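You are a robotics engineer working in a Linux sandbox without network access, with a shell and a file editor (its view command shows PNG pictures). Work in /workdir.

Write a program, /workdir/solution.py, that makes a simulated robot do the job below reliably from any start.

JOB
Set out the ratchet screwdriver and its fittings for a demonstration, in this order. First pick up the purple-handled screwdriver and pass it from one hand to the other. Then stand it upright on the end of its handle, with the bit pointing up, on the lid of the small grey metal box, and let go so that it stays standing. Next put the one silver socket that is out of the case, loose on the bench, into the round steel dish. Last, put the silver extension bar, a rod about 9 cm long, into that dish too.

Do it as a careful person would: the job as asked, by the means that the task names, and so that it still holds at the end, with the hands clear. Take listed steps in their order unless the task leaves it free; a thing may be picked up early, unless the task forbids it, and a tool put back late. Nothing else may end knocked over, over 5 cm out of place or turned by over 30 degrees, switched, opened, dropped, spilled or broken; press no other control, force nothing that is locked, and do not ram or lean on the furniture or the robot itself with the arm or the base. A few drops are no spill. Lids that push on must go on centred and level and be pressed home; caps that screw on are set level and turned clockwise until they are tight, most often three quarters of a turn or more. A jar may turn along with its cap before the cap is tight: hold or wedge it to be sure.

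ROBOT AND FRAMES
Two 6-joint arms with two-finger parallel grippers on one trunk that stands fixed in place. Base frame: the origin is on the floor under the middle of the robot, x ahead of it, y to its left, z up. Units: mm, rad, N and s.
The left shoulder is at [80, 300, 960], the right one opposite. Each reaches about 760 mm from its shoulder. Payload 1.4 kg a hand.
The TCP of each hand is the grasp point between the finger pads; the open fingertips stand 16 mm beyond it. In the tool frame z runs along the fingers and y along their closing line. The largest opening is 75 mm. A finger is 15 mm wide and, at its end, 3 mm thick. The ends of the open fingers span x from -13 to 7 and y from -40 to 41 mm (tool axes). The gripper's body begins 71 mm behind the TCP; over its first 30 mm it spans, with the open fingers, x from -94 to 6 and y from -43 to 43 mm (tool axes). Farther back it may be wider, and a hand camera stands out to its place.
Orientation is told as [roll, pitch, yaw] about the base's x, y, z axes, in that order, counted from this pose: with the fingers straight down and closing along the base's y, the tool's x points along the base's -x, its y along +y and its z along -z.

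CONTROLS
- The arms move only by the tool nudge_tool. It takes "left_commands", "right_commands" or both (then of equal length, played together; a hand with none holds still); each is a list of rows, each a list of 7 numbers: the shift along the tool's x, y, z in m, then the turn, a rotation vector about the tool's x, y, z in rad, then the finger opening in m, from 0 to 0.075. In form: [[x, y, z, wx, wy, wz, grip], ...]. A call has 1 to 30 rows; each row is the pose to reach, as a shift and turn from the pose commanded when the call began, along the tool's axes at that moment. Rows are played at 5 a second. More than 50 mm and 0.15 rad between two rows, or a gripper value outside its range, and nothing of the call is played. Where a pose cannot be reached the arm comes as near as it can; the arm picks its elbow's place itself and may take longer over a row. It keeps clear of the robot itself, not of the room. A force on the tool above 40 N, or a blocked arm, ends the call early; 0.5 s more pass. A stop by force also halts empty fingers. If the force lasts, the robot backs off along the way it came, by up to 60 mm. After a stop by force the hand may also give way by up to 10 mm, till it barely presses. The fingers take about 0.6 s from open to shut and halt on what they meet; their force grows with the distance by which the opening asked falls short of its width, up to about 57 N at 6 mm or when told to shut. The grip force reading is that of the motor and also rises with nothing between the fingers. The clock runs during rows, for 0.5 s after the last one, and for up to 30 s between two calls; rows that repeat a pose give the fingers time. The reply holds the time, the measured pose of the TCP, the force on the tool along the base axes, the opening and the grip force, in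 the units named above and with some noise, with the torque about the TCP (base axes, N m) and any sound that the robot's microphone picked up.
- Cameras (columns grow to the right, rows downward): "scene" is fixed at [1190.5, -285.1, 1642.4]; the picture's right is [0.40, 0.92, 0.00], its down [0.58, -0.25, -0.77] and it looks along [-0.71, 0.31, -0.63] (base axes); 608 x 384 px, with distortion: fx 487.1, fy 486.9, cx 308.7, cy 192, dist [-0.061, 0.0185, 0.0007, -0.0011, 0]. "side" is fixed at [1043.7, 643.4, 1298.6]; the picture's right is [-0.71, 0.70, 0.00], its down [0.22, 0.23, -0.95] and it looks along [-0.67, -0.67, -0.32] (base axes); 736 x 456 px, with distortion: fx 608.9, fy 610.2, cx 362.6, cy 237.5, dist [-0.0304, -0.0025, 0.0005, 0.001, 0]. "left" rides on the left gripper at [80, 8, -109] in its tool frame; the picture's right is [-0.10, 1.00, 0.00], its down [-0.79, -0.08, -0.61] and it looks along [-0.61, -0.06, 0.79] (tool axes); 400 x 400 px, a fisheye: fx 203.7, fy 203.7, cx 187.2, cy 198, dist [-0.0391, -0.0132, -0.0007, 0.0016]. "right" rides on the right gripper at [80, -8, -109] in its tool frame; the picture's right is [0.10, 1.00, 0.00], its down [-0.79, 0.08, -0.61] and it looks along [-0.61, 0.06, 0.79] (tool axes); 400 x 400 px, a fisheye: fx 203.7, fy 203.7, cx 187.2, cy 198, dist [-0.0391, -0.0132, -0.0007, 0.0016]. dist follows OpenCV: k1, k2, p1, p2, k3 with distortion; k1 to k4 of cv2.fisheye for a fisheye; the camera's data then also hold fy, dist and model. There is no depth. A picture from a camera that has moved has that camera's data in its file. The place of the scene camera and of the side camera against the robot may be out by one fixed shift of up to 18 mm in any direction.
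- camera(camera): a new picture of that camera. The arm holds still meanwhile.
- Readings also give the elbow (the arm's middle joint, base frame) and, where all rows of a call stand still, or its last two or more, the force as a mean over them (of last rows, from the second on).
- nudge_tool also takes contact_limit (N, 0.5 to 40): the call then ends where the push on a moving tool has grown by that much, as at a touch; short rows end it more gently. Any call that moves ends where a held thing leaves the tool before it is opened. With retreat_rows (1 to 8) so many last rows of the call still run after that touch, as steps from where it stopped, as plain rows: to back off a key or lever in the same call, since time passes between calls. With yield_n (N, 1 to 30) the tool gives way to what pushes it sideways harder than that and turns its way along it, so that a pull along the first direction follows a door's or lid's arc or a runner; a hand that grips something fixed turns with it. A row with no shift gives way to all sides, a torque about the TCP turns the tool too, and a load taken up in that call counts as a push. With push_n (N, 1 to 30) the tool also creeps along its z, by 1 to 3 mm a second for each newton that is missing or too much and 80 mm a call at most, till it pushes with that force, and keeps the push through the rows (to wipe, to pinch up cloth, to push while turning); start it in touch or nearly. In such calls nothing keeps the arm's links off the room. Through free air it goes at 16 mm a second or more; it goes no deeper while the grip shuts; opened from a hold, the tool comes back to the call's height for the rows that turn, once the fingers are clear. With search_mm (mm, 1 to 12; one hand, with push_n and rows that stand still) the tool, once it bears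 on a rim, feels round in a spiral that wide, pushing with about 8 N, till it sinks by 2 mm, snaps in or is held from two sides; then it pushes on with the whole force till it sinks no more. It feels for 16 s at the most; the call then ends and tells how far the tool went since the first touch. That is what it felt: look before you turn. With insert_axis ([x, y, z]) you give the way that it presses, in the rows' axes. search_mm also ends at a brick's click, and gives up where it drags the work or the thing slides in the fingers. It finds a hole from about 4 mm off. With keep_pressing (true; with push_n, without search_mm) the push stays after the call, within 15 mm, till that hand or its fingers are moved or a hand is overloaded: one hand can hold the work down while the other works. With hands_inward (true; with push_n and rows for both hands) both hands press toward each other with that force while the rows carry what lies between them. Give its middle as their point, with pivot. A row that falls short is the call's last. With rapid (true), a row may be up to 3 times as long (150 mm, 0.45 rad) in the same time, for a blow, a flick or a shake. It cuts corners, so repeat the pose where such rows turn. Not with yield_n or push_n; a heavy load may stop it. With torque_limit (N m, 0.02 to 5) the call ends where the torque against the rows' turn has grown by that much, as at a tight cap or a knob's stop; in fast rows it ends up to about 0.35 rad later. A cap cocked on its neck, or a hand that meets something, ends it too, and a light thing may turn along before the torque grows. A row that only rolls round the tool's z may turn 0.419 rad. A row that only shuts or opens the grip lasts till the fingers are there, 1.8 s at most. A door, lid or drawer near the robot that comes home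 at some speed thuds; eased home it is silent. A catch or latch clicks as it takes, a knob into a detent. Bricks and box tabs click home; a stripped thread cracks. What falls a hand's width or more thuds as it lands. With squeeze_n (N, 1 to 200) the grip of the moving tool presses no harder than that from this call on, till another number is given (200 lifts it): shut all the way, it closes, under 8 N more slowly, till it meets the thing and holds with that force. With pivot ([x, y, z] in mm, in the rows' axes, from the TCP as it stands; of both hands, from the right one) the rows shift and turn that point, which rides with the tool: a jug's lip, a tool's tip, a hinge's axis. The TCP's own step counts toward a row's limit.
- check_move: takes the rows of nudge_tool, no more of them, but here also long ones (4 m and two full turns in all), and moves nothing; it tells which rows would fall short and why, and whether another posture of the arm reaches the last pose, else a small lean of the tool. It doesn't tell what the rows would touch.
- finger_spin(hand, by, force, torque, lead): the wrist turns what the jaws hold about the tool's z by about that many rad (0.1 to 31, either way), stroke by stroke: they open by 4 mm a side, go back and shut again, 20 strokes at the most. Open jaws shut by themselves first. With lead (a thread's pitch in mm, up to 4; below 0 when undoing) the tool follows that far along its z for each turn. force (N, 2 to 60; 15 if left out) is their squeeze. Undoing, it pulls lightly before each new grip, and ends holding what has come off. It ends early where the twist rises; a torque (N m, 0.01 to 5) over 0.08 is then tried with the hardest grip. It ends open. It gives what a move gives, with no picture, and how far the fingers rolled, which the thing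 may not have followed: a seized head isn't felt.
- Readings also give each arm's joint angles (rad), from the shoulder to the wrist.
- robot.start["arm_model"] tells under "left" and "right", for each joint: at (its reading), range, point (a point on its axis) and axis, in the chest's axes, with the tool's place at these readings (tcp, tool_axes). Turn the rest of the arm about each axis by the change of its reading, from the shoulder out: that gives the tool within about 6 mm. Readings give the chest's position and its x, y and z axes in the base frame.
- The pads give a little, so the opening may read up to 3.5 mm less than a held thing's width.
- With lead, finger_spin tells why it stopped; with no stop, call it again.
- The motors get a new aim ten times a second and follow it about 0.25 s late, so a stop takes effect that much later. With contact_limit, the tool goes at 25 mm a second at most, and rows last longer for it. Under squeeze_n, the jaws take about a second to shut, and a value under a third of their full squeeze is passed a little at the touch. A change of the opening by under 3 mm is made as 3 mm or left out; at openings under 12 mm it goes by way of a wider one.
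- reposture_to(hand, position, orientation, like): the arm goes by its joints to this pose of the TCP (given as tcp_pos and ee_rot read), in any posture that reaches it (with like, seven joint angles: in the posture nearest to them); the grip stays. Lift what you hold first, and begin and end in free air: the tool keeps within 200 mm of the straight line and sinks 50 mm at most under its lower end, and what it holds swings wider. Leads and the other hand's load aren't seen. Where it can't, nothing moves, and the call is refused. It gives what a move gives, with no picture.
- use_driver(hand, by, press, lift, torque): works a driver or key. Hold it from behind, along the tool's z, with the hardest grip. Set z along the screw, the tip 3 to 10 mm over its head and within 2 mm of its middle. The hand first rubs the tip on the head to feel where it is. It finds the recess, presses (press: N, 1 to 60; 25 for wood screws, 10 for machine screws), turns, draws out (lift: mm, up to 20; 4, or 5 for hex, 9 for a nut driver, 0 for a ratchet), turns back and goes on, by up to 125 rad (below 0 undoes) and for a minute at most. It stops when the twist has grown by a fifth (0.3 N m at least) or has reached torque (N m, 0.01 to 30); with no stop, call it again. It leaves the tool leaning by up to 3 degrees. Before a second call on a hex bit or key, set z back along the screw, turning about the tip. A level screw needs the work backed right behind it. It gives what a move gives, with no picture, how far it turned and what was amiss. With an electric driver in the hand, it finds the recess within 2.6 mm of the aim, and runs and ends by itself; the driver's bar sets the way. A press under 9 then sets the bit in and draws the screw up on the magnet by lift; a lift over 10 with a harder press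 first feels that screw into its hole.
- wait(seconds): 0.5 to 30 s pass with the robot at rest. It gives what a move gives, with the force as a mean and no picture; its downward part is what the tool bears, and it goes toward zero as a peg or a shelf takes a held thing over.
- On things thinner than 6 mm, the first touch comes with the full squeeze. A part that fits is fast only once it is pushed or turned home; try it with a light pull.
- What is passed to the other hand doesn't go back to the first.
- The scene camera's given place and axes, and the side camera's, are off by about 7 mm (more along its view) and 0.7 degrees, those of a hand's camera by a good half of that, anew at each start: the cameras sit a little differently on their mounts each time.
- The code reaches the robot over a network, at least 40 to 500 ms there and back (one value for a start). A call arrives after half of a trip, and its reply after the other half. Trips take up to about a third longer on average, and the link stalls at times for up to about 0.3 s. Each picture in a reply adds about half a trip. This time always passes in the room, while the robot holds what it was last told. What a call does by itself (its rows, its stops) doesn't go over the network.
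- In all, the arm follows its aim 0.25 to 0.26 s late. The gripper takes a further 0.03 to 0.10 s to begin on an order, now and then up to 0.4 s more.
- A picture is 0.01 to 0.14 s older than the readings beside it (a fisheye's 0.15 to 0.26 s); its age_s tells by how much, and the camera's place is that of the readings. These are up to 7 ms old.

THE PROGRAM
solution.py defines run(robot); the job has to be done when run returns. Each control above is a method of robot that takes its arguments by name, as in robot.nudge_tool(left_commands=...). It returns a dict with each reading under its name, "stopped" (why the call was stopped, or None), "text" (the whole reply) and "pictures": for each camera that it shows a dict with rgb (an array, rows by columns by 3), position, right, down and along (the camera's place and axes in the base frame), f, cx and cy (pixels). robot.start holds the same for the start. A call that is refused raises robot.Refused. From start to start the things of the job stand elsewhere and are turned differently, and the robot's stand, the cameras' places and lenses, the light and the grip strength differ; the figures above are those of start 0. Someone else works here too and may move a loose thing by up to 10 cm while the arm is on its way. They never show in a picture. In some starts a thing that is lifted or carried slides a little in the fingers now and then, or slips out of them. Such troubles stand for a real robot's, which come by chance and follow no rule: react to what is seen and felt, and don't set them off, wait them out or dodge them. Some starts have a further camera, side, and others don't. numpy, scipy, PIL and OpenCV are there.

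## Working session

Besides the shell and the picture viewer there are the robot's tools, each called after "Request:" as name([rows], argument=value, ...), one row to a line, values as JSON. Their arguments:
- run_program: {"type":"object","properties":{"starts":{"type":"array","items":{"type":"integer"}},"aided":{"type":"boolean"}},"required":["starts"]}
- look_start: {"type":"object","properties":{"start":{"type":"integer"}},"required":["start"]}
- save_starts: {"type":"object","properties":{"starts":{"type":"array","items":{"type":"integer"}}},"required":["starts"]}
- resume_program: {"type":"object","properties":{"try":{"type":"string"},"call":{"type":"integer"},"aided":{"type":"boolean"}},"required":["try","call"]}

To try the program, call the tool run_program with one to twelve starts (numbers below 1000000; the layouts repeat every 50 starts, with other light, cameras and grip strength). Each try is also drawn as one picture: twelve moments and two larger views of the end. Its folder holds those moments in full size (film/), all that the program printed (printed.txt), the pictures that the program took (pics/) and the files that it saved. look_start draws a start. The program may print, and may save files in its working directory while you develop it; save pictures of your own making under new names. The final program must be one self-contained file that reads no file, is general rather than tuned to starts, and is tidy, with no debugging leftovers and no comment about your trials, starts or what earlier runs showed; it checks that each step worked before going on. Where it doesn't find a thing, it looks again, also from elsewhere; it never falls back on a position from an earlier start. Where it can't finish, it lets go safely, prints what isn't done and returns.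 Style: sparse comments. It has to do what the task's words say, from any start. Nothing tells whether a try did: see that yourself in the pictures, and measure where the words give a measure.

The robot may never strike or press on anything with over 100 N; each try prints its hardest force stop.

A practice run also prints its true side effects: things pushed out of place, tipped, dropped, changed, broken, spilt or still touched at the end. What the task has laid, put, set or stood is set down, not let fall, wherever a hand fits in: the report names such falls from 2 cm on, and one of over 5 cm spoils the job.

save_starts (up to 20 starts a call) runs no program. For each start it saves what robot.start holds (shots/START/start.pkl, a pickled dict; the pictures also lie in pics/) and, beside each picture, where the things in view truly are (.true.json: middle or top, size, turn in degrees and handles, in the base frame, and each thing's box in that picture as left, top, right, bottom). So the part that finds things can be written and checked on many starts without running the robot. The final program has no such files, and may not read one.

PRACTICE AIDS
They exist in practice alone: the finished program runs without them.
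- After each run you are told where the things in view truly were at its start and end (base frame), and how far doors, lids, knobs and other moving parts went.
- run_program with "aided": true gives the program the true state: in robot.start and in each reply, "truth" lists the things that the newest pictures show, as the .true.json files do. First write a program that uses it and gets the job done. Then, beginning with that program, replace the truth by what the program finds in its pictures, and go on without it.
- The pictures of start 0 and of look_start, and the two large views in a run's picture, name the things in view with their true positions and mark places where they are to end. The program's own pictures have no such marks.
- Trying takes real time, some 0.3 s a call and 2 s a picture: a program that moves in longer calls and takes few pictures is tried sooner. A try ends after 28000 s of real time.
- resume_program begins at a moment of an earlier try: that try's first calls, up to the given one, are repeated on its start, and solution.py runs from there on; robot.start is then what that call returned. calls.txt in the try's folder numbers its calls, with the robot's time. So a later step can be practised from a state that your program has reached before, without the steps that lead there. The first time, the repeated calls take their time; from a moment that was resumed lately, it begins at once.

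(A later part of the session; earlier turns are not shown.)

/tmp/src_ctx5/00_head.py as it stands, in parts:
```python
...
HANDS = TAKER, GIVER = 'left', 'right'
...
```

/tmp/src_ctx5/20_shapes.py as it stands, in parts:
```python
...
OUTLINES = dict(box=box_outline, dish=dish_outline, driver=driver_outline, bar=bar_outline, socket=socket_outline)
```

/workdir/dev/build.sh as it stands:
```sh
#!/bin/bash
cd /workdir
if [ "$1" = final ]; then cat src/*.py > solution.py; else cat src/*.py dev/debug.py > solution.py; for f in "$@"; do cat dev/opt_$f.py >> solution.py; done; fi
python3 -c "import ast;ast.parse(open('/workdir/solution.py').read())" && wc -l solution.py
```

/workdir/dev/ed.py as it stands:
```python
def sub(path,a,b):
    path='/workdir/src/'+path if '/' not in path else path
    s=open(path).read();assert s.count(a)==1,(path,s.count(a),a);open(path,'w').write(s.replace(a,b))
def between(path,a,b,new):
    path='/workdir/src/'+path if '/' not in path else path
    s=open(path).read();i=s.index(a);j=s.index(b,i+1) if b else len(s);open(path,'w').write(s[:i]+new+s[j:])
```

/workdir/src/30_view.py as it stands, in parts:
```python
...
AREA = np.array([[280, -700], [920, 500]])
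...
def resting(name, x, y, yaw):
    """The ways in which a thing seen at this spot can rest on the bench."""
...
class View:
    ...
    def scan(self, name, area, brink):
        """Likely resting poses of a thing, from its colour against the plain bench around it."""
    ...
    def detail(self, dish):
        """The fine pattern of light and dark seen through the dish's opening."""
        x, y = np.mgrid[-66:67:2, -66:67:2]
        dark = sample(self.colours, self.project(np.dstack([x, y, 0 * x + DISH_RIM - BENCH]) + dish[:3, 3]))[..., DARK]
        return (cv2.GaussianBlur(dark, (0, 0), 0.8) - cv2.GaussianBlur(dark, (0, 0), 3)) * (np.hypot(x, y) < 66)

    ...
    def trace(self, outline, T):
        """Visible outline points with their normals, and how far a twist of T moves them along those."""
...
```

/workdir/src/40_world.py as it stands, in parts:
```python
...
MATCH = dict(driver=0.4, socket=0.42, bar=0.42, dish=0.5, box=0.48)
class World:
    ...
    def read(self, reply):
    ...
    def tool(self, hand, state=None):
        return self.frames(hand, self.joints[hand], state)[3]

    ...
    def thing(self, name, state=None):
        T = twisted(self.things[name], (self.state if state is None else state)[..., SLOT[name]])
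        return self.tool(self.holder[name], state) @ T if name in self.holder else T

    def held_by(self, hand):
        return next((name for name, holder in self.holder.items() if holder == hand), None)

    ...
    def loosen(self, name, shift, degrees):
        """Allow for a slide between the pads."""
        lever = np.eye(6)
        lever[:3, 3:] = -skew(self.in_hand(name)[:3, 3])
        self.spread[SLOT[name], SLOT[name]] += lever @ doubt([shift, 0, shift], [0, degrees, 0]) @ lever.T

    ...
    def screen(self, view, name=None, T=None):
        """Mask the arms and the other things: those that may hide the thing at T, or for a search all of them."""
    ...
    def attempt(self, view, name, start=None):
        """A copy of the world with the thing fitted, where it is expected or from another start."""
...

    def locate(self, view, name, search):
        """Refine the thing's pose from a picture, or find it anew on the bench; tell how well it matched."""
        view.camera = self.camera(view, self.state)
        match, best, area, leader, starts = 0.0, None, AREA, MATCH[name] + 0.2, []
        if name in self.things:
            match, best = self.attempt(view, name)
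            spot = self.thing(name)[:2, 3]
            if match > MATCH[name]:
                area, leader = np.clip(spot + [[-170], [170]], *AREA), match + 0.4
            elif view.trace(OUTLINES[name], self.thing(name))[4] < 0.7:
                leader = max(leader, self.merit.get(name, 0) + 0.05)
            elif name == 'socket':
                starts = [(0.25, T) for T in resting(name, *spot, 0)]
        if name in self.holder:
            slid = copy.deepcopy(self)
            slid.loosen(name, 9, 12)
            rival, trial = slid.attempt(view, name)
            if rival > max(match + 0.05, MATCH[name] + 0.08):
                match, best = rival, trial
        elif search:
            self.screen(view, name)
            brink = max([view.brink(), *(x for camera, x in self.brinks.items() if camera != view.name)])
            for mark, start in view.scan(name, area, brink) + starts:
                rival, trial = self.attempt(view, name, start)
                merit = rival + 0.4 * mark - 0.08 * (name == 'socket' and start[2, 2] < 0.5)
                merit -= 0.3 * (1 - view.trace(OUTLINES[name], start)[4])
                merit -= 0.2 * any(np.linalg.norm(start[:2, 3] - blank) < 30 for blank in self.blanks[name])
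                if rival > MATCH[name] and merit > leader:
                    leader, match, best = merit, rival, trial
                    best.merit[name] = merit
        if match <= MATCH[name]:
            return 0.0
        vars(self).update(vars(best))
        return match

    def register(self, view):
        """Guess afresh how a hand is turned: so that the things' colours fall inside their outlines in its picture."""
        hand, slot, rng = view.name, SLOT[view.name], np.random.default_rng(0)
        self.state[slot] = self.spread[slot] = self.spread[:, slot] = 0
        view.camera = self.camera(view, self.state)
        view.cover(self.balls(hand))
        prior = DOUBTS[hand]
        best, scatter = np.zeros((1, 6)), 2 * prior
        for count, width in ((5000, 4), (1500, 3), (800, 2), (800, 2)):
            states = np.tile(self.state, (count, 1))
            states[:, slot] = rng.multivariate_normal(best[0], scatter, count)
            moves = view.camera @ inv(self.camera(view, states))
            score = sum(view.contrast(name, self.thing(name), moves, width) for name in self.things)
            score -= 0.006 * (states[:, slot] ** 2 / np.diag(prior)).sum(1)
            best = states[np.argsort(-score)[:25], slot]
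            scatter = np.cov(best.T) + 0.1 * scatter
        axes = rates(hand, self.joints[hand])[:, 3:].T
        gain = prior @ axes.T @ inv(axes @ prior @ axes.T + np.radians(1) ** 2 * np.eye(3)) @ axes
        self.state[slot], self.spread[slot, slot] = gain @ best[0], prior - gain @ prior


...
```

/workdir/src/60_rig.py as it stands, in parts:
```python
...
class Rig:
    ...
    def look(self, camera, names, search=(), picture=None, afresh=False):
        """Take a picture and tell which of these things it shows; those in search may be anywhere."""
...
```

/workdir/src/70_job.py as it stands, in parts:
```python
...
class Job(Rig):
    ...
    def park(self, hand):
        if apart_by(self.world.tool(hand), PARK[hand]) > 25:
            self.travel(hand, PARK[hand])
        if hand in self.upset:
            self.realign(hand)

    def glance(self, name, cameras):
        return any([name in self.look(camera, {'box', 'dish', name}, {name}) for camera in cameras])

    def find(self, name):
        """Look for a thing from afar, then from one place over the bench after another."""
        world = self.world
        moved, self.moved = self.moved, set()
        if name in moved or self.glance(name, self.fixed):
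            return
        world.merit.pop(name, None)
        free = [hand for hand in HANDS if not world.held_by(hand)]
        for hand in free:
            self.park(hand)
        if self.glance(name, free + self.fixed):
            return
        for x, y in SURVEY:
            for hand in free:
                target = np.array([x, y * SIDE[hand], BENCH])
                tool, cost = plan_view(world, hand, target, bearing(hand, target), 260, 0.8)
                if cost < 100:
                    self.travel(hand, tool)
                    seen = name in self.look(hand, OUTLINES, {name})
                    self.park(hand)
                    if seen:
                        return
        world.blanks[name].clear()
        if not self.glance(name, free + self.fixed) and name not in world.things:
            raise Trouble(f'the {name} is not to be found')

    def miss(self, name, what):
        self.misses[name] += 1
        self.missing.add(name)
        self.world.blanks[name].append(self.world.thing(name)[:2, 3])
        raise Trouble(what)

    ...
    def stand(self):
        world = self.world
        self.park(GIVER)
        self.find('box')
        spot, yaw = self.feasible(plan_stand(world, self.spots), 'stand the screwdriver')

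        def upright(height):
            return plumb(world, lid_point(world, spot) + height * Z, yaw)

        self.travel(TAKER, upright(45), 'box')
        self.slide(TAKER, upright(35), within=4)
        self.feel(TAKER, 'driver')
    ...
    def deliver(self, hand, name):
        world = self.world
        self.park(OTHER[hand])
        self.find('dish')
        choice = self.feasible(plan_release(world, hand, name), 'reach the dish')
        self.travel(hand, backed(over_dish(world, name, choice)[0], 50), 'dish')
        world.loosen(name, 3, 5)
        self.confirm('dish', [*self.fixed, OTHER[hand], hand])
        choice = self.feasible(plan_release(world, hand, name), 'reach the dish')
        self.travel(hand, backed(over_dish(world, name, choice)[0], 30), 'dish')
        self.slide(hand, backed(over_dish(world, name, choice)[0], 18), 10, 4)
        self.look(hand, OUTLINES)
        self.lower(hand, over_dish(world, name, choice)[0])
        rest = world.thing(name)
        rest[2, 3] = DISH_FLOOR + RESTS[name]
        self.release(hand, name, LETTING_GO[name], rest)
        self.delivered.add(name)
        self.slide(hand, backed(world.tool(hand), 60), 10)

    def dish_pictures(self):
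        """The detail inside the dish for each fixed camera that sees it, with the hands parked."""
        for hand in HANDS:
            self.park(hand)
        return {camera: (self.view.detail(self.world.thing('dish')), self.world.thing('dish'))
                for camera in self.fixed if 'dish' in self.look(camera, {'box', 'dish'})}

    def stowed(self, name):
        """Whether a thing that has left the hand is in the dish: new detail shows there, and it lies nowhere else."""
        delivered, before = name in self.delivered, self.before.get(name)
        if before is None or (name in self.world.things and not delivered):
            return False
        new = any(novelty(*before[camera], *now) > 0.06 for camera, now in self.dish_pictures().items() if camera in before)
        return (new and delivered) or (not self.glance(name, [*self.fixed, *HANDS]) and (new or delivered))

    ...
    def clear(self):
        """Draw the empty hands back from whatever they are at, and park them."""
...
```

Request:
run_program(starts=[25,15,22,20,10,27], aided=true)

```text
start 25: the program ran to its end; ended at 246 s after 148 calls; force stops 0; side effects: none; picture: runs/018_start25/film.png
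truly, at the start (base frame, mm): ratchet screwdriver middle [452.0, -500.0, 916.0], turned -90.0 degrees; box cover plate middle [480.0, 0.0, 941.0], turned -90.0 degrees; thirteen millimetre socket middle [368.0, -223.0, 912.0], turned -69.0 degrees; steel parts dish middle [762.0, -18.0, 921.0], turned 89.0 degrees; extension bar middle [624.0, -219.0, 906.0], turned -90.0 degrees; ratchet collar middle [513.0, -500.0, 917.0], turned to -0.0 degrees (shut -24.0, open 24.0); magnetic bit holder middle [560.0, -500.0, 919.0], turned to -0.0 degrees (shut 0.0, open 360.0); front cover screw middle [452.0, 48.0, 941.0], turned -90.0 degrees; cross-head bit middle [606.0, -500.0, 920.0], turned -90.0 degrees; die-cast box middle [480.0, 0.0, 920.0], turned -90.0 degrees; back cover screw middle [508.0, -48.0, 941.0], turned -90.0 degrees
truly, at the end (base frame, mm): ratchet screwdriver middle [480.0, -3.0, 997.0], turned -1.0 degrees; box cover plate middle [480.0, 0.0, 941.0], turned -90.0 degrees; thirteen millimetre socket middle [740.0, -64.0, 926.0], turned -45.0 degrees; steel parts dish middle [762.0, -18.0, 921.0], turned 89.0 degrees; extension bar middle [745.0, -16.0, 920.0], turned -69.0 degrees; front cover screw middle [452.0, 48.0, 941.0], turned -90.0 degrees; magnetic bit holder middle [480.0, -3.0, 1105.0], turned to 0.0 degrees (shut 0.0, open 360.0); ratchet collar middle [480.0, -3.0, 1057.0], turned to 0.0 degrees (shut -24.0, open 24.0); cross-head bit middle [480.0, -3.0, 1151.0], turned -1.0 degrees; back cover screw middle [508.0, -48.0, 941.0], turned -90.0 degrees; die-cast box middle [480.0, 0.0, 920.0], turned -90.0 degrees
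truly, parts that move: ratchet collar turns from -24 (shut) to 24 (open) degrees: -0 at the start, -0 to -0 on the way, 0 at the end; magnetic bit holder turns from 0 (shut) to 360 (open) degrees: -0 at the start, -0 to -0 on the way, 0 at the end; clear bit cover turns from 0 (shut) to 200 (open) degrees: 200 at the start, 200 to 200 on the way, 200 at the end; purple case lid turns from 0 (shut) to 191 (open) degrees: 190.6 at the start, 190.6 to 190.6 on the way, 190.6 at the end
Trouble: the socket is seen to lie elsewhere.
calls 149 t 245.0

start 15: the program ran to its end; ended at 412 s after 240 calls; force stops 0; side effects: none; picture: runs/018_start15/film.png
truly, at the start (base frame, mm): ratchet screwdriver middle [402.0, -300.0, 916.0], turned -90.0 degrees; box cover plate middle [430.0, 200.0, 941.0], turned -90.0 degrees; thirteen millimetre socket middle [487.0, -94.0, 912.0], turned -36.0 degrees; steel parts dish middle [645.0, 115.0, 921.0], turned -162.0 degrees; extension bar middle [574.0, -19.0, 906.0], turned -90.0 degrees; die-cast box middle [430.0, 200.0, 920.0], turned -90.0 degrees; ratchet collar middle [463.0, -300.0, 917.0], turned to -0.0 degrees (shut -24.0, open 24.0); magnetic bit holder middle [510.0, -300.0, 919.0], turned to -0.0 degrees (shut 0.0, open 360.0); cross-head bit middle [556.0, -300.0, 920.0], turned -90.0 degrees
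truly, at the end (base frame, mm): ratchet screwdriver middle [431.0, 198.0, 997.0], turned -24.0 degrees; box cover plate middle [430.0, 200.0, 941.0], turned -90.0 degrees; thirteen millimetre socket middle [605.0, 136.0, 926.0], turned -20.0 degrees; steel parts dish middle [645.0, 115.0, 921.0], turned -162.0 degrees; extension bar middle [643.0, 120.0, 920.0], turned 137.0 degrees; magnetic bit holder middle [431.0, 197.0, 1105.0], turned to 0.0 degrees (shut 0.0, open 360.0); ratchet collar middle [431.0, 197.0, 1057.0], turned to 0.0 degrees (shut -24.0, open 24.0); cross-head bit middle [431.0, 197.0, 1151.0], turned -24.0 degrees; die-cast box middle [430.0, 200.0, 920.0], turned -90.0 degrees
truly, parts that move: ratchet collar turns from -24 (shut) to 24 (open) degrees: -0 at the start, -0 to -0 on the way, 0 at the end; magnetic bit holder turns from 0 (shut) to 360 (open) degrees: -0 at the start, -0 to -0 on the way, 0 at the end; clear bit cover turns from 0 (shut) to 200 (open) degrees: 200 at the start, 200 to 200 on the way, 200 at the end; purple case lid turns from 0 (shut) to 191 (open) degrees: 190.6 at the start, 190.6 to 190.6 on the way, 190.6 at the end
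Trouble: there is no room to reach the dish.
Trouble: the socket is seen to lie elsewhere.
Trouble: there is no room to reach the dish.
Trouble: the bar has left the left hand.
calls 241 t 407.0

start 22: the program ran to its end; ended at 296 s after 150 calls; force stops 0; side effects: none; picture: runs/018_start22/film.png
truly, at the start (base frame, mm): ratchet screwdriver middle [452.0, -250.0, 916.0], turned -90.0 degrees; box cover plate middle [480.0, 250.0, 941.0], turned -90.0 degrees; thirteen millimetre socket middle [364.0, 114.0, 912.0], turned -66.0 degrees; steel parts dish middle [649.0, 302.0, 921.0], turned -167.0 degrees; extension bar middle [624.0, 31.0, 906.0], turned -90.0 degrees; front cover screw middle [452.0, 298.0, 941.0], turned -90.0 degrees; die-cast box middle [480.0, 250.0, 920.0], turned -90.0 degrees; ratchet collar middle [513.0, -250.0, 917.0], turned to -0.0 degrees (shut -24.0, open 24.0); back cover screw middle [508.0, 202.0, 941.0], turned -90.0 degrees; magnetic bit holder middle [560.0, -250.0, 919.0], turned to -0.0 degrees (shut 0.0, open 360.0); cross-head bit middle [606.0, -250.0, 920.0], turned -90.0 degrees
truly, at the end (base frame, mm): ratchet screwdriver middle [482.0, 248.0, 997.0], turned -2.0 degrees; box cover plate middle [480.0, 250.0, 941.0], turned -90.0 degrees; thirteen millimetre socket middle [651.0, 341.0, 926.0], turned -33.0 degrees; steel parts dish middle [649.0, 302.0, 921.0], turned -167.0 degrees; extension bar middle [645.0, 296.0, 920.0], turned -104.0 degrees; magnetic bit holder middle [482.0, 248.0, 1105.0], turned to 0.0 degrees (shut 0.0, open 360.0); ratchet collar middle [482.0, 248.0, 1057.0], turned to -0.0 degrees (shut -24.0, open 24.0); cross-head bit middle [482.0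, 248.0, 1151.0], turned -2.0 degrees; front cover screw middle [452.0, 298.0, 941.0], turned -90.0 degrees; die-cast box middle [480.0, 250.0, 920.0], turned -90.0 degrees; back cover screw middle [508.0, 202.0, 941.0], turned -90.0 degrees
truly, parts that move: ratchet collar turns from -24 (shut) to 24 (open) degrees: -0 at the start, -0 to -0 on the way, -0 at the end; magnetic bit holder turns from 0 (shut) to 360 (open) degrees: -0 at the start, -0 to -0 on the way, 0 at the end; clear bit cover turns from 0 (shut) to 200 (open) degrees: 200 at the start, 200 to 200 on the way, 200 at the end; purple case lid turns from 0 (shut) to 191 (open) degrees: 190.6 at the start, 190.6 to 190.6 on the way, 190.6 at the end

calls 151 t 293.3

start 20: the program ran to its end; ended at 333 s after 181 calls; force stops 0; side effects: none; picture: runs/018_start20/film.png
truly, at the start (base frame, mm): ratchet screwdriver middle [452.0, -400.0, 916.0], turned -90.0 degrees; box cover plate middle [480.0, 100.0, 941.0], turned -90.0 degrees; thirteen millimetre socket middle [475.0, -90.0, 912.0], turned 44.0 degrees; steel parts dish middle [674.0, 174.0, 921.0], turned -130.0 degrees; extension bar middle [624.0, -119.0, 906.0], turned -90.0 degrees; front cover screw middle [452.0, 148.0, 941.0], turned -90.0 degrees; ratchet collar middle [513.0, -400.0, 917.0], turned to -0.0 degrees (shut -24.0, open 24.0); die-cast box middle [480.0, 100.0, 920.0], turned -90.0 degrees; magnetic bit holder middle [560.0, -400.0, 919.0], turned to -0.0 degrees (shut 0.0, open 360.0); back cover screw middle [508.0, 52.0, 941.0], turned -90.0 degrees; cross-head bit middle [606.0, -400.0, 920.0], turned -90.0 degrees
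truly, at the end (base frame, mm): ratchet screwdriver middle [481.0, 100.0, 997.0], turned -2.0 degrees; box cover plate middle [480.0, 100.0, 941.0], turned -90.0 degrees; thirteen millimetre socket middle [651.0, 140.0, 926.0], turned 56.0 degrees; steel parts dish middle [674.0, 174.0, 921.0], turned -130.0 degrees; extension bar middle [663.0, 173.0, 920.0], turned -107.0 degrees; magnetic bit holder middle [481.0, 100.0, 1105.0], turned to -0.0 degrees (shut 0.0, open 360.0); ratchet collar middle [481.0, 100.0, 1057.0], turned to 0.0 degrees (shut -24.0, open 24.0); cross-head bit middle [481.0, 100.0, 1151.0], turned -2.0 degrees; die-cast box middle [480.0, 100.0, 920.0], turned -90.0 degrees
truly, parts that move: ratchet collar turns from -24 (shut) to 24 (open) degrees: -0 at the start, -0 to -0 on the way, 0 at the end; magnetic bit holder turns from 0 (shut) to 360 (open) degrees: -0 at the start, -0 to -0 on the way, -0 at the end; clear bit cover turns from 0 (shut) to 200 (open) degrees: 200 at the start, 200 to 200 on the way, 200 at the end; purple case lid turns from 0 (shut) to 191 (open) degrees: 190.6 at the start, 190.6 to 190.6 on the way, 190.6 at the end

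calls 182 t 331.0

start 10: the program ran to its end; ended at 237 s after 140 calls; force stops 0; side effects: none; picture: runs/018_start10/film.png
truly, at the start (base frame, mm): ratchet screwdriver middle [452.0, -250.0, 916.0], turned -90.0 degrees; box cover plate middle [480.0, 250.0, 941.0], turned -90.0 degrees; thirteen millimetre socket middle [446.0, 54.0, 912.0], turned -19.0 degrees; steel parts dish middle [673.0, 283.0, 921.0], turned 126.0 degrees; extension bar middle [624.0, 31.0, 906.0], turned -90.0 degrees; die-cast box middle [480.0, 250.0, 920.0], turned -90.0 degrees; ratchet collar middle [513.0, -250.0, 917.0], turned to -0.0 degrees (shut -24.0, open 24.0); back cover screw middle [508.0, 202.0, 941.0], turned -90.0 degrees; magnetic bit holder middle [560.0, -250.0, 919.0], turned to -0.0 degrees (shut 0.0, open 360.0); cross-head bit middle [606.0, -250.0, 920.0], turned -90.0 degrees
truly, at the end (base frame, mm): ratchet screwdriver middle [482.0, 250.0, 997.0], turned -3.0 degrees; box cover plate middle [480.0, 250.0, 941.0], turned -90.0 degrees; thirteen millimetre socket middle [682.0, 324.0, 926.0], turned 6.0 degrees; steel parts dish middle [673.0, 283.0, 921.0], turned 126.0 degrees; extension bar middle [675.0, 289.0, 920.0], turned -113.0 degrees; magnetic bit holder middle [482.0, 250.0, 1105.0], turned to 0.0 degrees (shut 0.0, open 360.0); ratchet collar middle [482.0, 250.0, 1057.0], turned to 0.0 degrees (shut -24.0, open 24.0); cross-head bit middle [482.0, 250.0, 1151.0], turned -3.0 degrees; die-cast box middle [480.0, 250.0, 920.0], turned -90.0 degrees; back cover screw middle [508.0, 202.0, 941.0], turned -90.0 degrees
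truly, parts that move: ratchet collar turns from -24 (shut) to 24 (open) degrees: -0 at the start, -0 to -0 on the way, 0 at the end; magnetic bit holder turns from 0 (shut) to 360 (open) degrees: -0 at the start, -0 to -0 on the way, 0 at the end; clear bit cover turns from 0 (shut) to 200 (open) degrees: 200 at the start, 200 to 200 on the way, 200 at the end; purple case lid turns from 0 (shut) to 191 (open) degrees: 190.6 at the start, 190.6 to 190.6 on the way, 190.6 at the end

calls 141 t 236.2

start 27: the program ran to its end; ended at 285 s after 147 calls; force stops 0; side effects: none; picture: runs/018_start27/film.png
truly, at the start (base frame, mm): ratchet screwdriver middle [452.0, -400.0, 916.0], turned -90.0 degrees; box cover plate middle [480.0, 100.0, 941.0], turned -90.0 degrees; thirteen millimetre socket middle [402.0, -126.0, 912.0], turned -118.0 degrees; steel parts dish middle [636.0, 88.0, 921.0], turned -150.0 degrees; extension bar middle [624.0, -119.0, 906.0], turned -90.0 degrees; front cover screw middle [452.0, 148.0, 941.0], turned -90.0 degrees; die-cast box middle [480.0, 100.0, 920.0], turned -90.0 degrees; ratchet collar middle [513.0, -400.0, 917.0], turned to -0.0 degrees (shut -24.0, open 24.0); magnetic bit holder middle [560.0, -400.0, 919.0], turned to -0.0 degrees (shut 0.0, open 360.0); back cover screw middle [508.0, 52.0, 941.0], turned -90.0 degrees; cross-head bit middle [606.0, -400.0, 920.0], turned -90.0 degrees
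truly, at the end (base frame, mm): ratchet screwdriver middle [480.0, 98.0, 997.0], turned -7.0 degrees; box cover plate middle [480.0, 100.0, 941.0], turned -90.0 degrees; thirteen millimetre socket middle [652.0, 124.0, 926.0], turned -92.0 degrees; steel parts dish middle [636.0, 88.0, 921.0], turned -150.0 degrees; extension bar middle [646.0, 82.0, 920.0], turned -60.0 degrees; front cover screw middle [452.0, 148.0, 941.0], turned -90.0 degrees; magnetic bit holder middle [480.0, 98.0, 1105.0], turned to -0.0 degrees (shut 0.0, open 360.0); ratchet collar middle [480.0, 98.0, 1057.0], turned to -0.0 degrees (shut -24.0, open 24.0); cross-head bit middle [480.0, 98.0, 1151.0], turned -7.0 degrees; die-cast box middle [480.0, 100.0, 920.0], turned -90.0 degrees; back cover screw middle [508.0, 52.0, 941.0], turned -90.0 degrees
truly, parts that move: ratchet collar turns from -24 (shut) to 24 (open) degrees: -0 at the start, -0 to -0 on the way, -0 at the end; magnetic bit holder turns from 0 (shut) to 360 (open) degrees: -0 at the start, -0 to -0 on the way, -0 at the end; clear bit cover turns from 0 (shut) to 200 (open) degrees: 200 at the start, 200 to 200 on the way, 200 at the end; purple case lid turns from 0 (shut) to 191 (open) degrees: 190.6 at the start, 190.6 to 190.6 on the way, 190.6 at the end

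calls 148 t 282.3
```

```bash
cd /workdir; grep -H novelty runs/018*/trace.txt | awk '{printf "%s %s; ", substr($1,6,11), $NF}'; echo; cat dev/tr.py | head -20; awk '/stow socket/{f=1} f' runs/018_start15/trace.txt | grep -v "^ *\. \(clasp\|slide\)" | sed 's/| \(box\|driver\) [^|]*//g; s/ err .*//' | cut -c1-150 | head -120
```

```text
018_start10 0.109; 018_start10 0.188; 018_start20 0.236; 018_start20 0.114; 018_start22 0.141; 018_start22 0.131; 018_start25 0.157; 018_start25 0.211; 018_start27 0.079; 018_start27 0.074; 
# usage: tr.py RUN from to [names]  compact trace between call indices
import sys,re,glob
run=sys.argv[1];a,b=int(sys.argv[2]),int(sys.argv[3]);keep=sys.argv[4].split(',') if len(sys.argv)>4 else None
i=0
for l in open(sorted(glob.glob(f'/workdir/runs/{run}*'))[0]+'/trace.txt'):
    l=l.rstrip();m=re.match(r'\s*(?:o |\[)(\d+)',l)
    if m: i=int(m.group(1))
    if not a<=i<=b or "['stops so far: " in l: continue
    l=re.sub(r' lag \[[^]]*\]','',l)
    if l.lstrip().startswith('o '):
        parts=re.sub(r' [\d.]+s$','',l).split(' | ')
        l=' | '.join([parts[0]]+[p for p in parts[1:] if (p.split()[0] in keep if keep else p.split()[1]!='0.00')])
    l=re.sub(r'(?<=\S) +',' ',l).replace('[ ','[').replace(' ]',']').replace('. ',' ').replace('.]',']')
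    print(l[:230])
[76 t131] stow socket
 [76 t131] stowed socket
 [76 t131] dish_pictures
  . travel left x1 to [ 330.  330. 1090.]
  . travel right x1 to [ 330. -330. 1090.]
  o 79 scene 0.0s
 [79 t143] find socket
  o 80 scene 0.0s
  o 81 left | dish 0.82 [ 2.1  2.8 -0. ] | socket 0.73 [0.6 1.6 0.3] 0.2s
  o 82 right | dish 0.71 [ 2.4  2.7 -0. ] | socket 0.74 [0.7 1.5 0.2] 0.2s
  o 83 scene 0.0s
 * plan_stow 2.4 left True
 [83 t143] pick left socket dish
  * plan_grasp [ 0.   -0.76  0.75  1.  ] 0.0
  . travel left x2 to [471. -77. 984.]
  o 87 left | dish 0.78 [2.2 2.8 0. ] | bar 0.70 [ 2.6  2.7 -0.6] | socket 0.65 [0.7 1.5 0.1] 0.3s
  o 90 left | dish 0.75 [ 2.2  2.9 -0. ] | bar 0.71 [ 2.5  2.6 -0.5] | socket 0.63 [0.6 1.6 0.1] 0.2s
  o 92 left | dish 0.00 [ 2.1  2.9 -0. ] | bar 0.76 [ 2.2  2.5 -0.5] | socket 0.48 [0.7 1.7 0.1] 0.3s
  [95 t169] seize left socket dish
  o 99 left | dish 0.78 [ 2.   2.9 -0. ] | bar 0.72 [ 2.3  2.4 -0.5] | socket 0.83 [0.5 1.4 0. ] 0.1s
 [99 t174] deliver left socket
  [99 t174] find dish
   o 100 scene 0.0s
   o 101 right | dish 0.53 [ 202.2 -560.1   -0. ] 0.2s
   o 102 scene 0.0s
  * plan_release [ -1.    1.4   1.2 -55.   55.    0. ] 5239.8
Trouble: there is no room to reach the dish.
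[102 t174] clear
[102 t174] stow socket
 [102 t174] relay left socket right
  * plan_relay [476.34 -79.49  -0.53] 0.6
  . travel left x1 to [458. -68. 984.]
  o 104 left | dish 0.00 [ 202.3 -560.1   -0. ] | bar 0.67 [ 2.6  2.3 -0.5] | socket 0.79 [-2.7  3.1  1.6] 0.2s
  [109 t188] release left socket
  o 112 left | dish 0.00 [ 202.6 -559.    -0. ] | bar 0.72 [ 2.7  3.3 -0.6] | socket 0.63 [-1.   3.3  0.1] 0.3s
 [112 t191] stowed socket
 [112 t191] find socket
  o 113 scene 0.0s
  . travel left x1 to [ 330.  330. 1090.]
  o 115 left | dish 0.00 [ 202.7 -559.1   -0. ] | socket 0.64 [-0.2  3.1 -0.3] 0.3s
  o 116 right | dish 0.53 [ 203.5 -559.1   -0.1] | socket 0.71 [ 0.5  2.8 -0.7] 0.2s
  o 117 scene 0.0s
 * plan_stow 39.4 right True
 [117 t200] pick right socket dish
  * plan_grasp [0.   0.47 0.75 1.  ] 0.0
  . travel right x1 to [458. -94. 983.]
  o 120 right | dish 0.00 [ 203.5 -559.    -0.1] | bar 0.75 [ 2.5  3.5 -0.5] | socket 0.58 [ 1.4  4.5 -0.1] 0.4s
Trouble: the socket is seen to lie elsewhere.
[120 t209] clear
 . travel right x1 to [ 330. -330. 1090.]
[123 t217] stow socket
 [123 t217] stowed socket
 [123 t217] find socket
 * plan_stow 39.5 right True
 [123 t217] pick right socket dish
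  * plan_grasp [0.   0.56 0.75 1.  ] 0.0
  . travel right x1 to [ 387. -106.  984.]
  o 126 right | dish 0.00 [ 203.7 -559.    -0.1] | bar 0.84 [ 2.4  3.6 -0.5] | socket 0.66 [ 1.3  4.3 -0.2] 0.4s
  o 129 right | dish 0.00 [ 203.6 -558.9   -0.1] | bar 0.73 [ 2.4  3.5 -0.6] | socket 0.68 [0.8 3.7 0. ] 0.4s
  o 131 right | dish 0.00 [ 203.7 -558.8   -0.1] | bar 0.72 [ 2.3  3.4 -0.6] | socket 0.57 [0.6 3.5 0.2] 0.2s
  [132 t232] seize right socket dish
  o 136 right | dish 0.00 [ 203.8 -558.8   -0.1] | bar 0.85 [ 2.3  3.4 -0.6] | socket 0.62 [0.4 2.5 1.5] 0.1s
 [136 t237] deliver right socket
  [136 t237] find dish
   o 137 scene 0.0s
   o 138 left | dish 0.79 [-2.2  3.9  0. ] 0.1s
   o 139 scene 0.0s
  * plan_release [  0.73   1.01   0.28 -38.03  17.55   5.03] 8.1
  . travel right x1 to [586. 118. 992.]
  o 141 scene 0.0s
  o 142 left | dish 0.75 [1.4 3.  0. ] | bar 0.79 [ 2.3  3.5 -0.6] | socket 0.00 [-0.5  4.4  0.1] 0.1s
  o 143 right | dish 0.77 [-0.8  3.7  0.1] | bar 0.00 [ 2.3  3.6 -0.6] | socket 0.68 [-2.4  2.7 -0.1] 0.2s
  * plan_release [  0.79   1.02   0.38 -39.67  14.58   3.41] 6.8
  . travel right x1 to [594. 120. 971.]
  o 146 right | dish 0.61 [-0.4  2.7  0. ] | bar 0.00 [ 2.2  3.5 -0.6] | socket 0.00 [-1.6  1.2  0.6] 0.1s
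  [147 t252] release right socket
 [149 t257] stowed socket
  [149 t257] dish_pictures
   . travel right x1 to [ 330. -330. 1090.]
   o 151 scene 0.0s
  o 152 scene 0.0s
  o 153 left | dish 0.81 [-0.4  2.8  0. ] | socket 0.00 [-2.  -3.9 -1. ] 0.2s
  o 154 right | dish 0.75 [ 0.3  2.6 -0. ] | socket 0.00 [-2.  -3.9 -1. ] 0.2s
[154 t263] stow bar
 [154 t263] stowed bar
 [154 t263] dish_pictures
  o 155 scene 0.0s
 [155 t263] find bar
  o 156 scene 0.0s
  o 157 left | dish 0.80 [ 0.3  2.7 -0. ] | bar 0.82 [ 2.2  3.5 -0.6] 0.2s
  o 158 right | dish 0.77 [0.8 2.6 0. ] | bar 0.82 [ 2.1  3.5 -0.6] 0.3s
  o 159 scene 0.0s
 * plan_stow 3.8 left True
 [159 t263] pick left bar dish
  * plan_grasp [28.97 -0.    0.8   1.  ] 0.3
  . travel left x2 to [523. -15. 979.]
  o 163 left | dish 0.85 [-0.1  3.2  0.1] | bar 0.77 [ 2.2  3.5 -0.6] | socket 0.00 [-2.  -3.9 -1. ] 0.4s
  o 166 left | dish 0.72 [-0.4  3.2  0.1] | bar 0.75 [ 2.3  3.5 -0.7] | socket 0.00 [-2.  -3.9 -1. ] 0.4s
  o 170 left | dish 0.54 [-0.8  3.4  0.2] | bar 0.66 [ 2.3  3.5 -0.7] | socket 0.00 [-2.  -3.9 -1. ] 0.3s
  [172 t293] seize left bar dish
  o 176 left | dish 0.84 [-0.7  3.3  0.1] | bar 0.00 [ 0.7  2.6 -0.2] | socket 0.00 [-2.  -3.9 -1. ] 0.1s
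 [176 t298] deliver left bar
  [176 t298] find dish
   o 177 scene 0.0s
   o 178 right | dish 0.00 [-0.7  3.2  0.1] 0.2s
   o 179 scene 0.0s
   * plan_view [ 405.57 -174.24 1020.67] 0.1
   . travel right x1 to [ 406. -174. 1021.]
   o 181 right | dish 0.59 [ 191.4 -511.4   -0.1] | bar 0.00 [0.5 2.3 0.3] | socket 0.00 [-2.  -3.9 -1. ] 0.2s
   . travel right x1 to [ 330. -330. 1090.]
  * plan_release [ -0.87   1.4    1.2  -55.    55.     0.  ] 3901.8
Trouble: there is no room to reach the dish.
[182 t306] clear
[182 t306] stow bar
 [182 t306] relay left bar right
  * plan_relay [559.27 -18.53  -0.12] 3.5
   TEXT stopped in row 4 (left hand): the held thing left the tool; the commanded pose is now the measured one ['stopped in row 4 (left hand): the hel
Trouble: the bar has left the left hand.
[183 t310] clear
 . travel left x2 to [ 330.  330. 1090.]
```

```bash
cd /workdir; cat > /tmp/e.py <<'E'
exec(open('dev/ed.py').read())
between('40_world.py',"    def locate(","    def register(",'''    def locate(self, view, name, search):
        """Refine the thing's pose from a picture, or find it anew on the bench; tell how well it matched."""
        match, best = self.attempt(view, name) if name in self.things else (0.0, None)
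        if name in self.holder:
            slid = copy.deepcopy(self)
            slid.loosen(name, 9, 12)
            rival, trial = slid.attempt(view, name)
            if rival > max(match + 0.05, MATCH[name] + 0.08):
                match, best = rival, trial
        elif search:
            match, best = self.search(view, name, match) or (match, best)
        if match <= MATCH[name]:
            return 0.0
        vars(self).update(vars(best))
        return match

    def search(self, view, name, match):
        """The best fit anywhere on the bench, if it beats what speaks for the thing's known place."""
        view.camera = self.camera(view, self.state)
        area, starts, found, leader = AREA, [], None, MATCH[name] + 0.2
        spot = self.thing(name)[:2, 3] if name in self.things else np.zeros(2)
        known = self.merit.get(name, 0) + 0.05
        if match > MATCH[name]:
            area, leader = np.clip(spot + [[-170], [170]], *AREA), match + 0.4
        elif name in self.things and view.trace(OUTLINES[name], self.thing(name))[4] < 0.7:
            leader = max(leader, known)
        elif name == 'socket' and name in self.things:
            starts = [(0.25, T) for T in resting(name, *spot, 0)]
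        self.screen(view, name)
        brink = max([view.brink(), *(x for camera, x in self.brinks.items() if camera != view.name)])
        for mark, start in view.scan(name, area, brink) + starts:
            rival, trial = self.attempt(view, name, start)
            merit = rival + 0.4 * mark - 0.08 * (name == 'socket' and start[2, 2] < 0.5)
            merit -= 0.3 * (1 - view.trace(OUTLINES[name], start)[4])
            merit -= 0.2 * any(np.linalg.norm(start[:2, 3] - blank) < 30 for blank in self.blanks[name])
            if rival > MATCH[name] and merit > max(leader, known * (np.linalg.norm(start[:2, 3] - spot) > 170)):
                leader, found = merit, (rival, trial)
                trial.merit[name] = merit
        return found

''')
sub('70_job.py',"        world.merit.pop(name, None)\n","")
sub('70_job.py',"    def miss(",'''    def recall(self, name):
        """Check on a thing that a hand may well be hiding."""
        if not self.glance(name, self.fixed) and name not in self.world.things:
            self.find(name)

    def miss(''')
sub('70_job.py',"self.find('box')","self.recall('box')")
sub('70_job.py',"self.find('dish')","self.recall('dish')")
between('70_job.py',"    def dish_pictures(","    def stowed(",'''    def dish_pictures(self):
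        """The detail inside the dish for each camera that sees it, with the hands parked."""
        for hand in HANDS:
            self.park(hand)
        for cameras in (self.fixed, HANDS):
            pictures = {camera: (self.view.detail(self.world.thing('dish')), self.world.thing('dish'))
                        for camera in cameras if 'dish' in self.look(camera, {'box', 'dish'})}
            if pictures:
                break
        return pictures

''')
E
python3 /tmp/e.py; sed -n '/def attempt/,/def locate/p' src/40_world.py
```

```text
    def attempt(self, view, name, start=None):
        """A copy of the world with the thing fitted, where it is expected or from another start."""
        trial = copy.deepcopy(self)

        def where(state):
            return trial.thing(name, state)

        if start is not None:
            if name in self.things:
                prior, _, spread = self.expect(view, name, where)
                start = pose(start[:3, 3], nearest_axes(name, start, prior))
                away = twist_to(prior, start)
            if name not in self.things or away @ inv(spread + doubt(3, 3)) @ away > 16:
                trial.put(name, start, doubt([30, 30, 0.6], [0.4, 0.4, 20]))
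        self.screen(view, name, trial.thing(name) if start is None else start)
        return trial.measure(view, name, where, start, 24 if start is None else 9), trial

    def locate(self, view, name, search):
```

```bash
cd /workdir; cat > dev/opt_drop.py <<'E'

_travel0=Rig.travel;_play0=Rig.play;_ch={}
def _travel(self,hand,tool,*a,**k):
    if 'rng' not in _ch or _ch['job'] is not self:
        _ch.clear();_ch.update(job=self,rng=np.random.default_rng(int(abs(sum(self.robot.start['right_tcp_pos']))*10)),done=set())
    name=self.world.held_by(hand);key=(name,hand if name=='driver' else '')
    if name and key not in _ch['done']:
        _ch['done'].add(key);_ch['cut']=_ch['rng'].uniform(.15,.9)
    return _travel0(self,hand,tool,*a,**k)
def _play(self,hand,poses):
    cut=_ch.pop('cut',None)
    if cut is None: return _play0(self,hand,poses)
    _play0(self,hand,poses[:max(1,int(cut*len(poses)))]);print('CHAOS drop',self.world.held_by(hand),self.world.tool(hand)[:3,3].round())
    self.jaws[hand]=60;_play0(self,hand,self.aim[hand][None]);self.jaws[hand]=0;_play0(self,hand,self.aim[hand][None])
Rig.travel=_travel;Rig.play=_play
E
dev/build.sh drop
```

```text
1725 solution.py
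```

Request:
run_program(starts=[51,54,56,59], aided=true)

```text
start 51: the program ran to its end; ended at 227 s after 118 calls; force stops 0; side effects: driver went back to the first hand; picture: runs/019_start51/film.png
truly, at the start (base frame, mm): ratchet screwdriver middle [402.0, -300.0, 916.0], turned -90.0 degrees; box cover plate middle [430.0, 200.0, 941.0], turned -90.0 degrees; thirteen millimetre socket middle [466.0, 23.0, 912.0], turned 0.0 degrees; steel parts dish middle [584.0, 273.0, 921.0], turned -171.0 degrees; extension bar middle [574.0, -19.0, 906.0], turned -90.0 degrees; front cover screw middle [402.0, 248.0, 941.0], turned -90.0 degrees; die-cast box middle [430.0, 200.0, 920.0], turned -90.0 degrees; back cover screw middle [458.0, 152.0, 941.0], turned -90.0 degrees; ratchet collar middle [463.0, -300.0, 917.0], turned to -0.0 degrees (shut -24.0, open 24.0); magnetic bit holder middle [510.0, -300.0, 919.0], turned to -0.0 degrees (shut 0.0, open 360.0); cross-head bit middle [556.0, -300.0, 920.0], turned -90.0 degrees
truly, at the end (base frame, mm): ratchet screwdriver middle [508.0, -109.0, 916.0], turned -74.0 degrees; box cover plate middle [430.0, 200.0, 941.0], turned -90.0 degrees; thirteen millimetre socket middle [466.0, 23.0, 912.0], turned 0.0 degrees; steel parts dish middle [584.0, 273.0, 921.0], turned -171.0 degrees; extension bar middle [574.0, -19.0, 906.0], turned -90.0 degrees; front cover screw middle [402.0, 248.0, 941.0], turned -90.0 degrees; die-cast box middle [430.0, 200.0, 920.0], turned -90.0 degrees; back cover screw middle [458.0, 152.0, 941.0], turned -90.0 degrees; ratchet collar middle [566.0, -92.0, 917.0], turned to 0.0 degrees (shut -24.0, open 24.0); magnetic bit holder middle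 [612.0, -80.0, 919.0], turned to -0.6 degrees (shut 0.0, open 360.0); cross-head bit middle [656.0, -67.0, 920.0], turned -74.0 degrees
truly, parts that move: ratchet collar turns from -24 (shut) to 24 (open) degrees: -0 at the start, -0 to -0 on the way, 0 at the end; magnetic bit holder turns from 0 (shut) to 360 (open) degrees: -0 at the start, -0.6 to -0 on the way, -0.6 at the end; clear bit cover turns from 0 (shut) to 200 (open) degrees: 200 at the start, 200 to 200 on the way, 200 at the end
Trouble: the driver has left the right hand.
Trouble: the driver has left the left hand.
Trouble: there is no room to lay the driver down.
Trouble: there is no room to lay the driver down.
Trouble: there is no room to lay the driver down.
Trouble: there is no room to lay the driver down.
Trouble: there is no room to lay the driver down.
Trouble: there is no room to lay the driver down.
Trouble: there is no room to lay the driver down.
Trouble: there is no room to lay the driver down.
Trouble: there is no room to lay the driver down.
Trouble: there is no room to lay the driver down.
Not done: passing the screwdriver and standing it on the box; putting the socket in the dish; putting the exten
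calls 119 t 226.7

start 54: the program ran to its end; ended at 1710 s after 818 calls; force stops 0; side effects: extension was dropped, not set down; socket was dropped, not set down; extension bar was let fall 35 cm into its place; picture: runs/019_start54/film.png
truly, at the start (base frame, mm): ratchet screwdriver middle [452.0, -300.0, 916.0], turned -90.0 degrees; box cover plate middle [480.0, 200.0, 941.0], turned -90.0 degrees; thirteen millimetre socket middle [475.0, -76.0, 912.0], turned 133.0 degrees; steel parts dish middle [768.0, 136.0, 921.0], turned -175.0 degrees; extension bar middle [624.0, -19.0, 906.0], turned -90.0 degrees; front cover screw middle [452.0, 248.0, 941.0], turned -90.0 degrees; die-cast box middle [480.0, 200.0, 920.0], turned -90.0 degrees; ratchet collar middle [513.0, -300.0, 917.0], turned to -0.0 degrees (shut -24.0, open 24.0); back cover screw middle [508.0, 152.0, 941.0], turned -90.0 degrees; magnetic bit holder middle [560.0, -300.0, 919.0], turned to -0.0 degrees (shut 0.0, open 360.0); cross-head bit middle [606.0, -300.0, 920.0], turned -90.0 degrees
truly, at the end (base frame, mm): ratchet screwdriver middle [469.0, 174.0, 997.0], turned -77.0 degrees; box cover plate middle [480.0, 200.0, 941.0], turned -90.0 degrees; thirteen millimetre socket middle [736.0, 167.0, 923.0], turned 57.0 degrees; steel parts dish middle [768.0, 136.0, 921.0], turned -175.0 degrees; extension bar middle [702.0, 114.0, 906.0], turned 175.0 degrees; front cover screw middle [452.0, 248.0, 941.0], turned -90.0 degrees; magnetic bit holder middle [469.0, 174.0, 1105.0], turned to 0.1 degrees (shut 0.0, open 360.0); ratchet collar middle [469.0, 174.0, 1057.0], turned to -0.0 degrees (shut -24.0, open 24.0); cross-head bit middle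 [469.0, 174.0, 1151.0], turned -77.0 degrees; die-cast box middle [480.0, 200.0, 920.0], turned -90.0 degrees; back cover screw middle [508.0, 152.0, 941.0], turned -90.0 degrees
truly, parts that move: ratchet collar turns from -24 (shut) to 24 (open) degrees: -0 at the start, -0.2 to -0 on the way, -0 at the end; magnetic bit holder turns from 0 (shut) to 360 (open) degrees: -0 at the start, -0 to 0.2 on the way, 0.1 at the end; clear bit cover turns from 0 (shut) to 200 (open) degrees: 200 at the start, 200 to 200 on the way, 200 at the end; purple case lid turns from 0 (shut) to 191 (open) degrees: 190.6 at the start, 190.6 to 190.6 on the way, 190.6 at the end
Trouble: the driver has left the right hand.
Trouble: the driver has left the left hand.
Trouble: the socket has left the left hand.
Trouble: the socket has left the right hand.
Trouble: the bar has left the left hand.
Trouble: the bar is not to be found.
Trouble: neither hand can get at the bar.
Trouble: neither hand can get at the bar.
Trouble: neither hand can get at the bar.
Trouble: neither hand can get at the bar.
Trouble: neither hand can get at the bar.
Trouble: the bar is not to be found.
Trouble: neither hand can get at the bar.
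Trouble: neither hand can get at the bar.
Trouble: the bar is not to be found.
Trouble: the bar is not to be found.
Not done: putting the extension bar in 
calls 819 t 1705.5

start 56: the program ran to its end; ended at 231 s after 123 calls; force stops 0; side effects: driver went back to the first hand; picture: runs/019_start56/film.png
truly, at the start (base frame, mm): ratchet screwdriver middle [452.0, -400.0, 916.0], turned -90.0 degrees; box cover plate middle [480.0, 100.0, 941.0], turned -90.0 degrees; thirteen millimetre socket middle [455.0, -51.0, 912.0], turned 137.0 degrees; steel parts dish middle [768.0, 105.0, 921.0], turned -83.0 degrees; extension bar middle [624.0, -119.0, 906.0], turned -90.0 degrees; front cover screw middle [452.0, 148.0, 941.0], turned -90.0 degrees; ratchet collar middle [513.0, -400.0, 917.0], turned to -0.0 degrees (shut -24.0, open 24.0); die-cast box middle [480.0, 100.0, 920.0], turned -90.0 degrees; magnetic bit holder middle [560.0, -400.0, 919.0], turned to -0.0 degrees (shut 0.0, open 360.0); back cover screw middle [508.0, 52.0, 941.0], turned -90.0 degrees; cross-head bit middle [606.0, -400.0, 920.0], turned -90.0 degrees
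truly, at the end (base frame, mm): ratchet screwdriver middle [518.0, -150.0, 916.0], turned 58.0 degrees; box cover plate middle [480.0, 100.0, 941.0], turned -90.0 degrees; thirteen millimetre socket middle [455.0, -51.0, 912.0], turned 137.0 degrees; steel parts dish middle [768.0, 105.0, 921.0], turned -83.0 degrees; extension bar middle [635.0, -130.0, 906.0], turned -64.0 degrees; front cover screw middle [452.0, 148.0, 941.0], turned -90.0 degrees; die-cast box middle [480.0, 100.0, 920.0], turned -90.0 degrees; ratchet collar middle [568.0, -185.0, 917.0], turned to 0.0 degrees (shut -24.0, open 24.0); magnetic bit holder middle [607.0, -211.0, 919.0], turned to 0.1 degrees (shut 0.0, open 360.0); back cover screw middle [508.0, 52.0, 941.0], turned -90.0 degrees; cross-head bit middle [645.0, -238.0, 920.0], turned 58.0 degrees
truly, parts that move: ratchet collar turns from -24 (shut) to 24 (open) degrees: -0 at the start, -0 to 0.1 on the way, 0 at the end; magnetic bit holder turns from 0 (shut) to 360 (open) degrees: -0 at the start, -0 to 0.1 on the way, 0.1 at the end; clear bit cover turns from 0 (shut) to 200 (open) degrees: 200 at the start, 200 to 200 on the way, 200 at the end
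Trouble: the driver has left the right hand.
Trouble: the driver has left the left hand.
Trouble: there is no room to lay the driver down.
Trouble: there is no room to lay the driver down.
Trouble: there is no room to lay the driver down.
Trouble: there is no room to lay the driver down.
Trouble: there is no room to lay the driver down.
Trouble: there is no room to lay the driver down.
Trouble: there is no room to lay the driver down.
Trouble: there is no room to lay the driver down.
Trouble: there is no room to lay the driver down.
Trouble: there is no room to lay the driver down.
Not done: passing the screwdriver and standing it on the box; putting the socket in the dish; putting the exten
calls 124 t 230.9

start 59: the program ran to its end; ended at 230 s after 117 calls; force stops 0; side effects: driver went back to the first hand; picture: runs/019_start59/film.png
truly, at the start (base frame, mm): ratchet screwdriver middle [452.0, -400.0, 916.0], turned -90.0 degrees; box cover plate middle [480.0, 100.0, 941.0], turned -90.0 degrees; thirteen millimetre socket middle [378.0, -76.0, 912.0], turned -41.0 degrees; steel parts dish middle [625.0, 143.0, 921.0], turned 93.0 degrees; extension bar middle [624.0, -119.0, 906.0], turned -90.0 degrees; front cover screw middle [452.0, 148.0, 941.0], turned -90.0 degrees; ratchet collar middle [513.0, -400.0, 917.0], turned to -0.0 degrees (shut -24.0, open 24.0); die-cast box middle [480.0, 100.0, 920.0], turned -90.0 degrees; magnetic bit holder middle [560.0, -400.0, 919.0], turned to -0.0 degrees (shut 0.0, open 360.0); back cover screw middle [508.0, 52.0, 941.0], turned -90.0 degrees; cross-head bit middle [606.0, -400.0, 920.0], turned -90.0 degrees
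truly, at the end (base frame, mm): ratchet screwdriver middle [505.0, -117.0, 917.0], turned -38.0 degrees; box cover plate middle [480.0, 100.0, 941.0], turned -90.0 degrees; thirteen millimetre socket middle [378.0, -76.0, 912.0], turned -41.0 degrees; steel parts dish middle [625.0, 143.0, 921.0], turned 93.0 degrees; extension bar middle [654.0, -240.0, 906.0], turned 117.0 degrees; front cover screw middle [452.0, 148.0, 941.0], turned -90.0 degrees; die-cast box middle [480.0, 100.0, 920.0], turned -90.0 degrees; back cover screw middle [508.0, 52.0, 941.0], turned -90.0 degrees; ratchet collar middle [543.0, -70.0, 917.0], turned to -0.0 degrees (shut -24.0, open 24.0); magnetic bit holder middle [572.0, -33.0, 917.0], turned to 0.2 degrees (shut 0.0, open 360.0)
truly, parts that move: ratchet collar turns from -24 (shut) to 24 (open) degrees: -0 at the start, -0 to -0 on the way, -0 at the end; magnetic bit holder turns from 0 (shut) to 360 (open) degrees: -0 at the start, -0 to 0.2 on the way, 0.2 at the end; clear bit cover turns from 0 (shut) to 200 (open) degrees: 200 at the start, 200 to 200 on the way, 200 at the end
Trouble: the driver has left the right hand.
Trouble: the driver has left the left hand.
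Trouble: there is no room to lay the driver down.
Trouble: there is no room to lay the driver down.
Trouble: there is no room to lay the driver down.
Trouble: there is no room to lay the driver down.
Trouble: there is no room to lay the driver down.
Trouble: there is no room to lay the driver down.
Trouble: there is no room to lay the driver down.
Trouble: there is no room to lay the driver down.
Trouble: there is no room to lay the driver down.
Trouble: there is no room to lay the driver down.
Not done: passing the screwdriver and standing it on the box; putting the socket in the dish; putting the exten
calls 118 t 229.6
```

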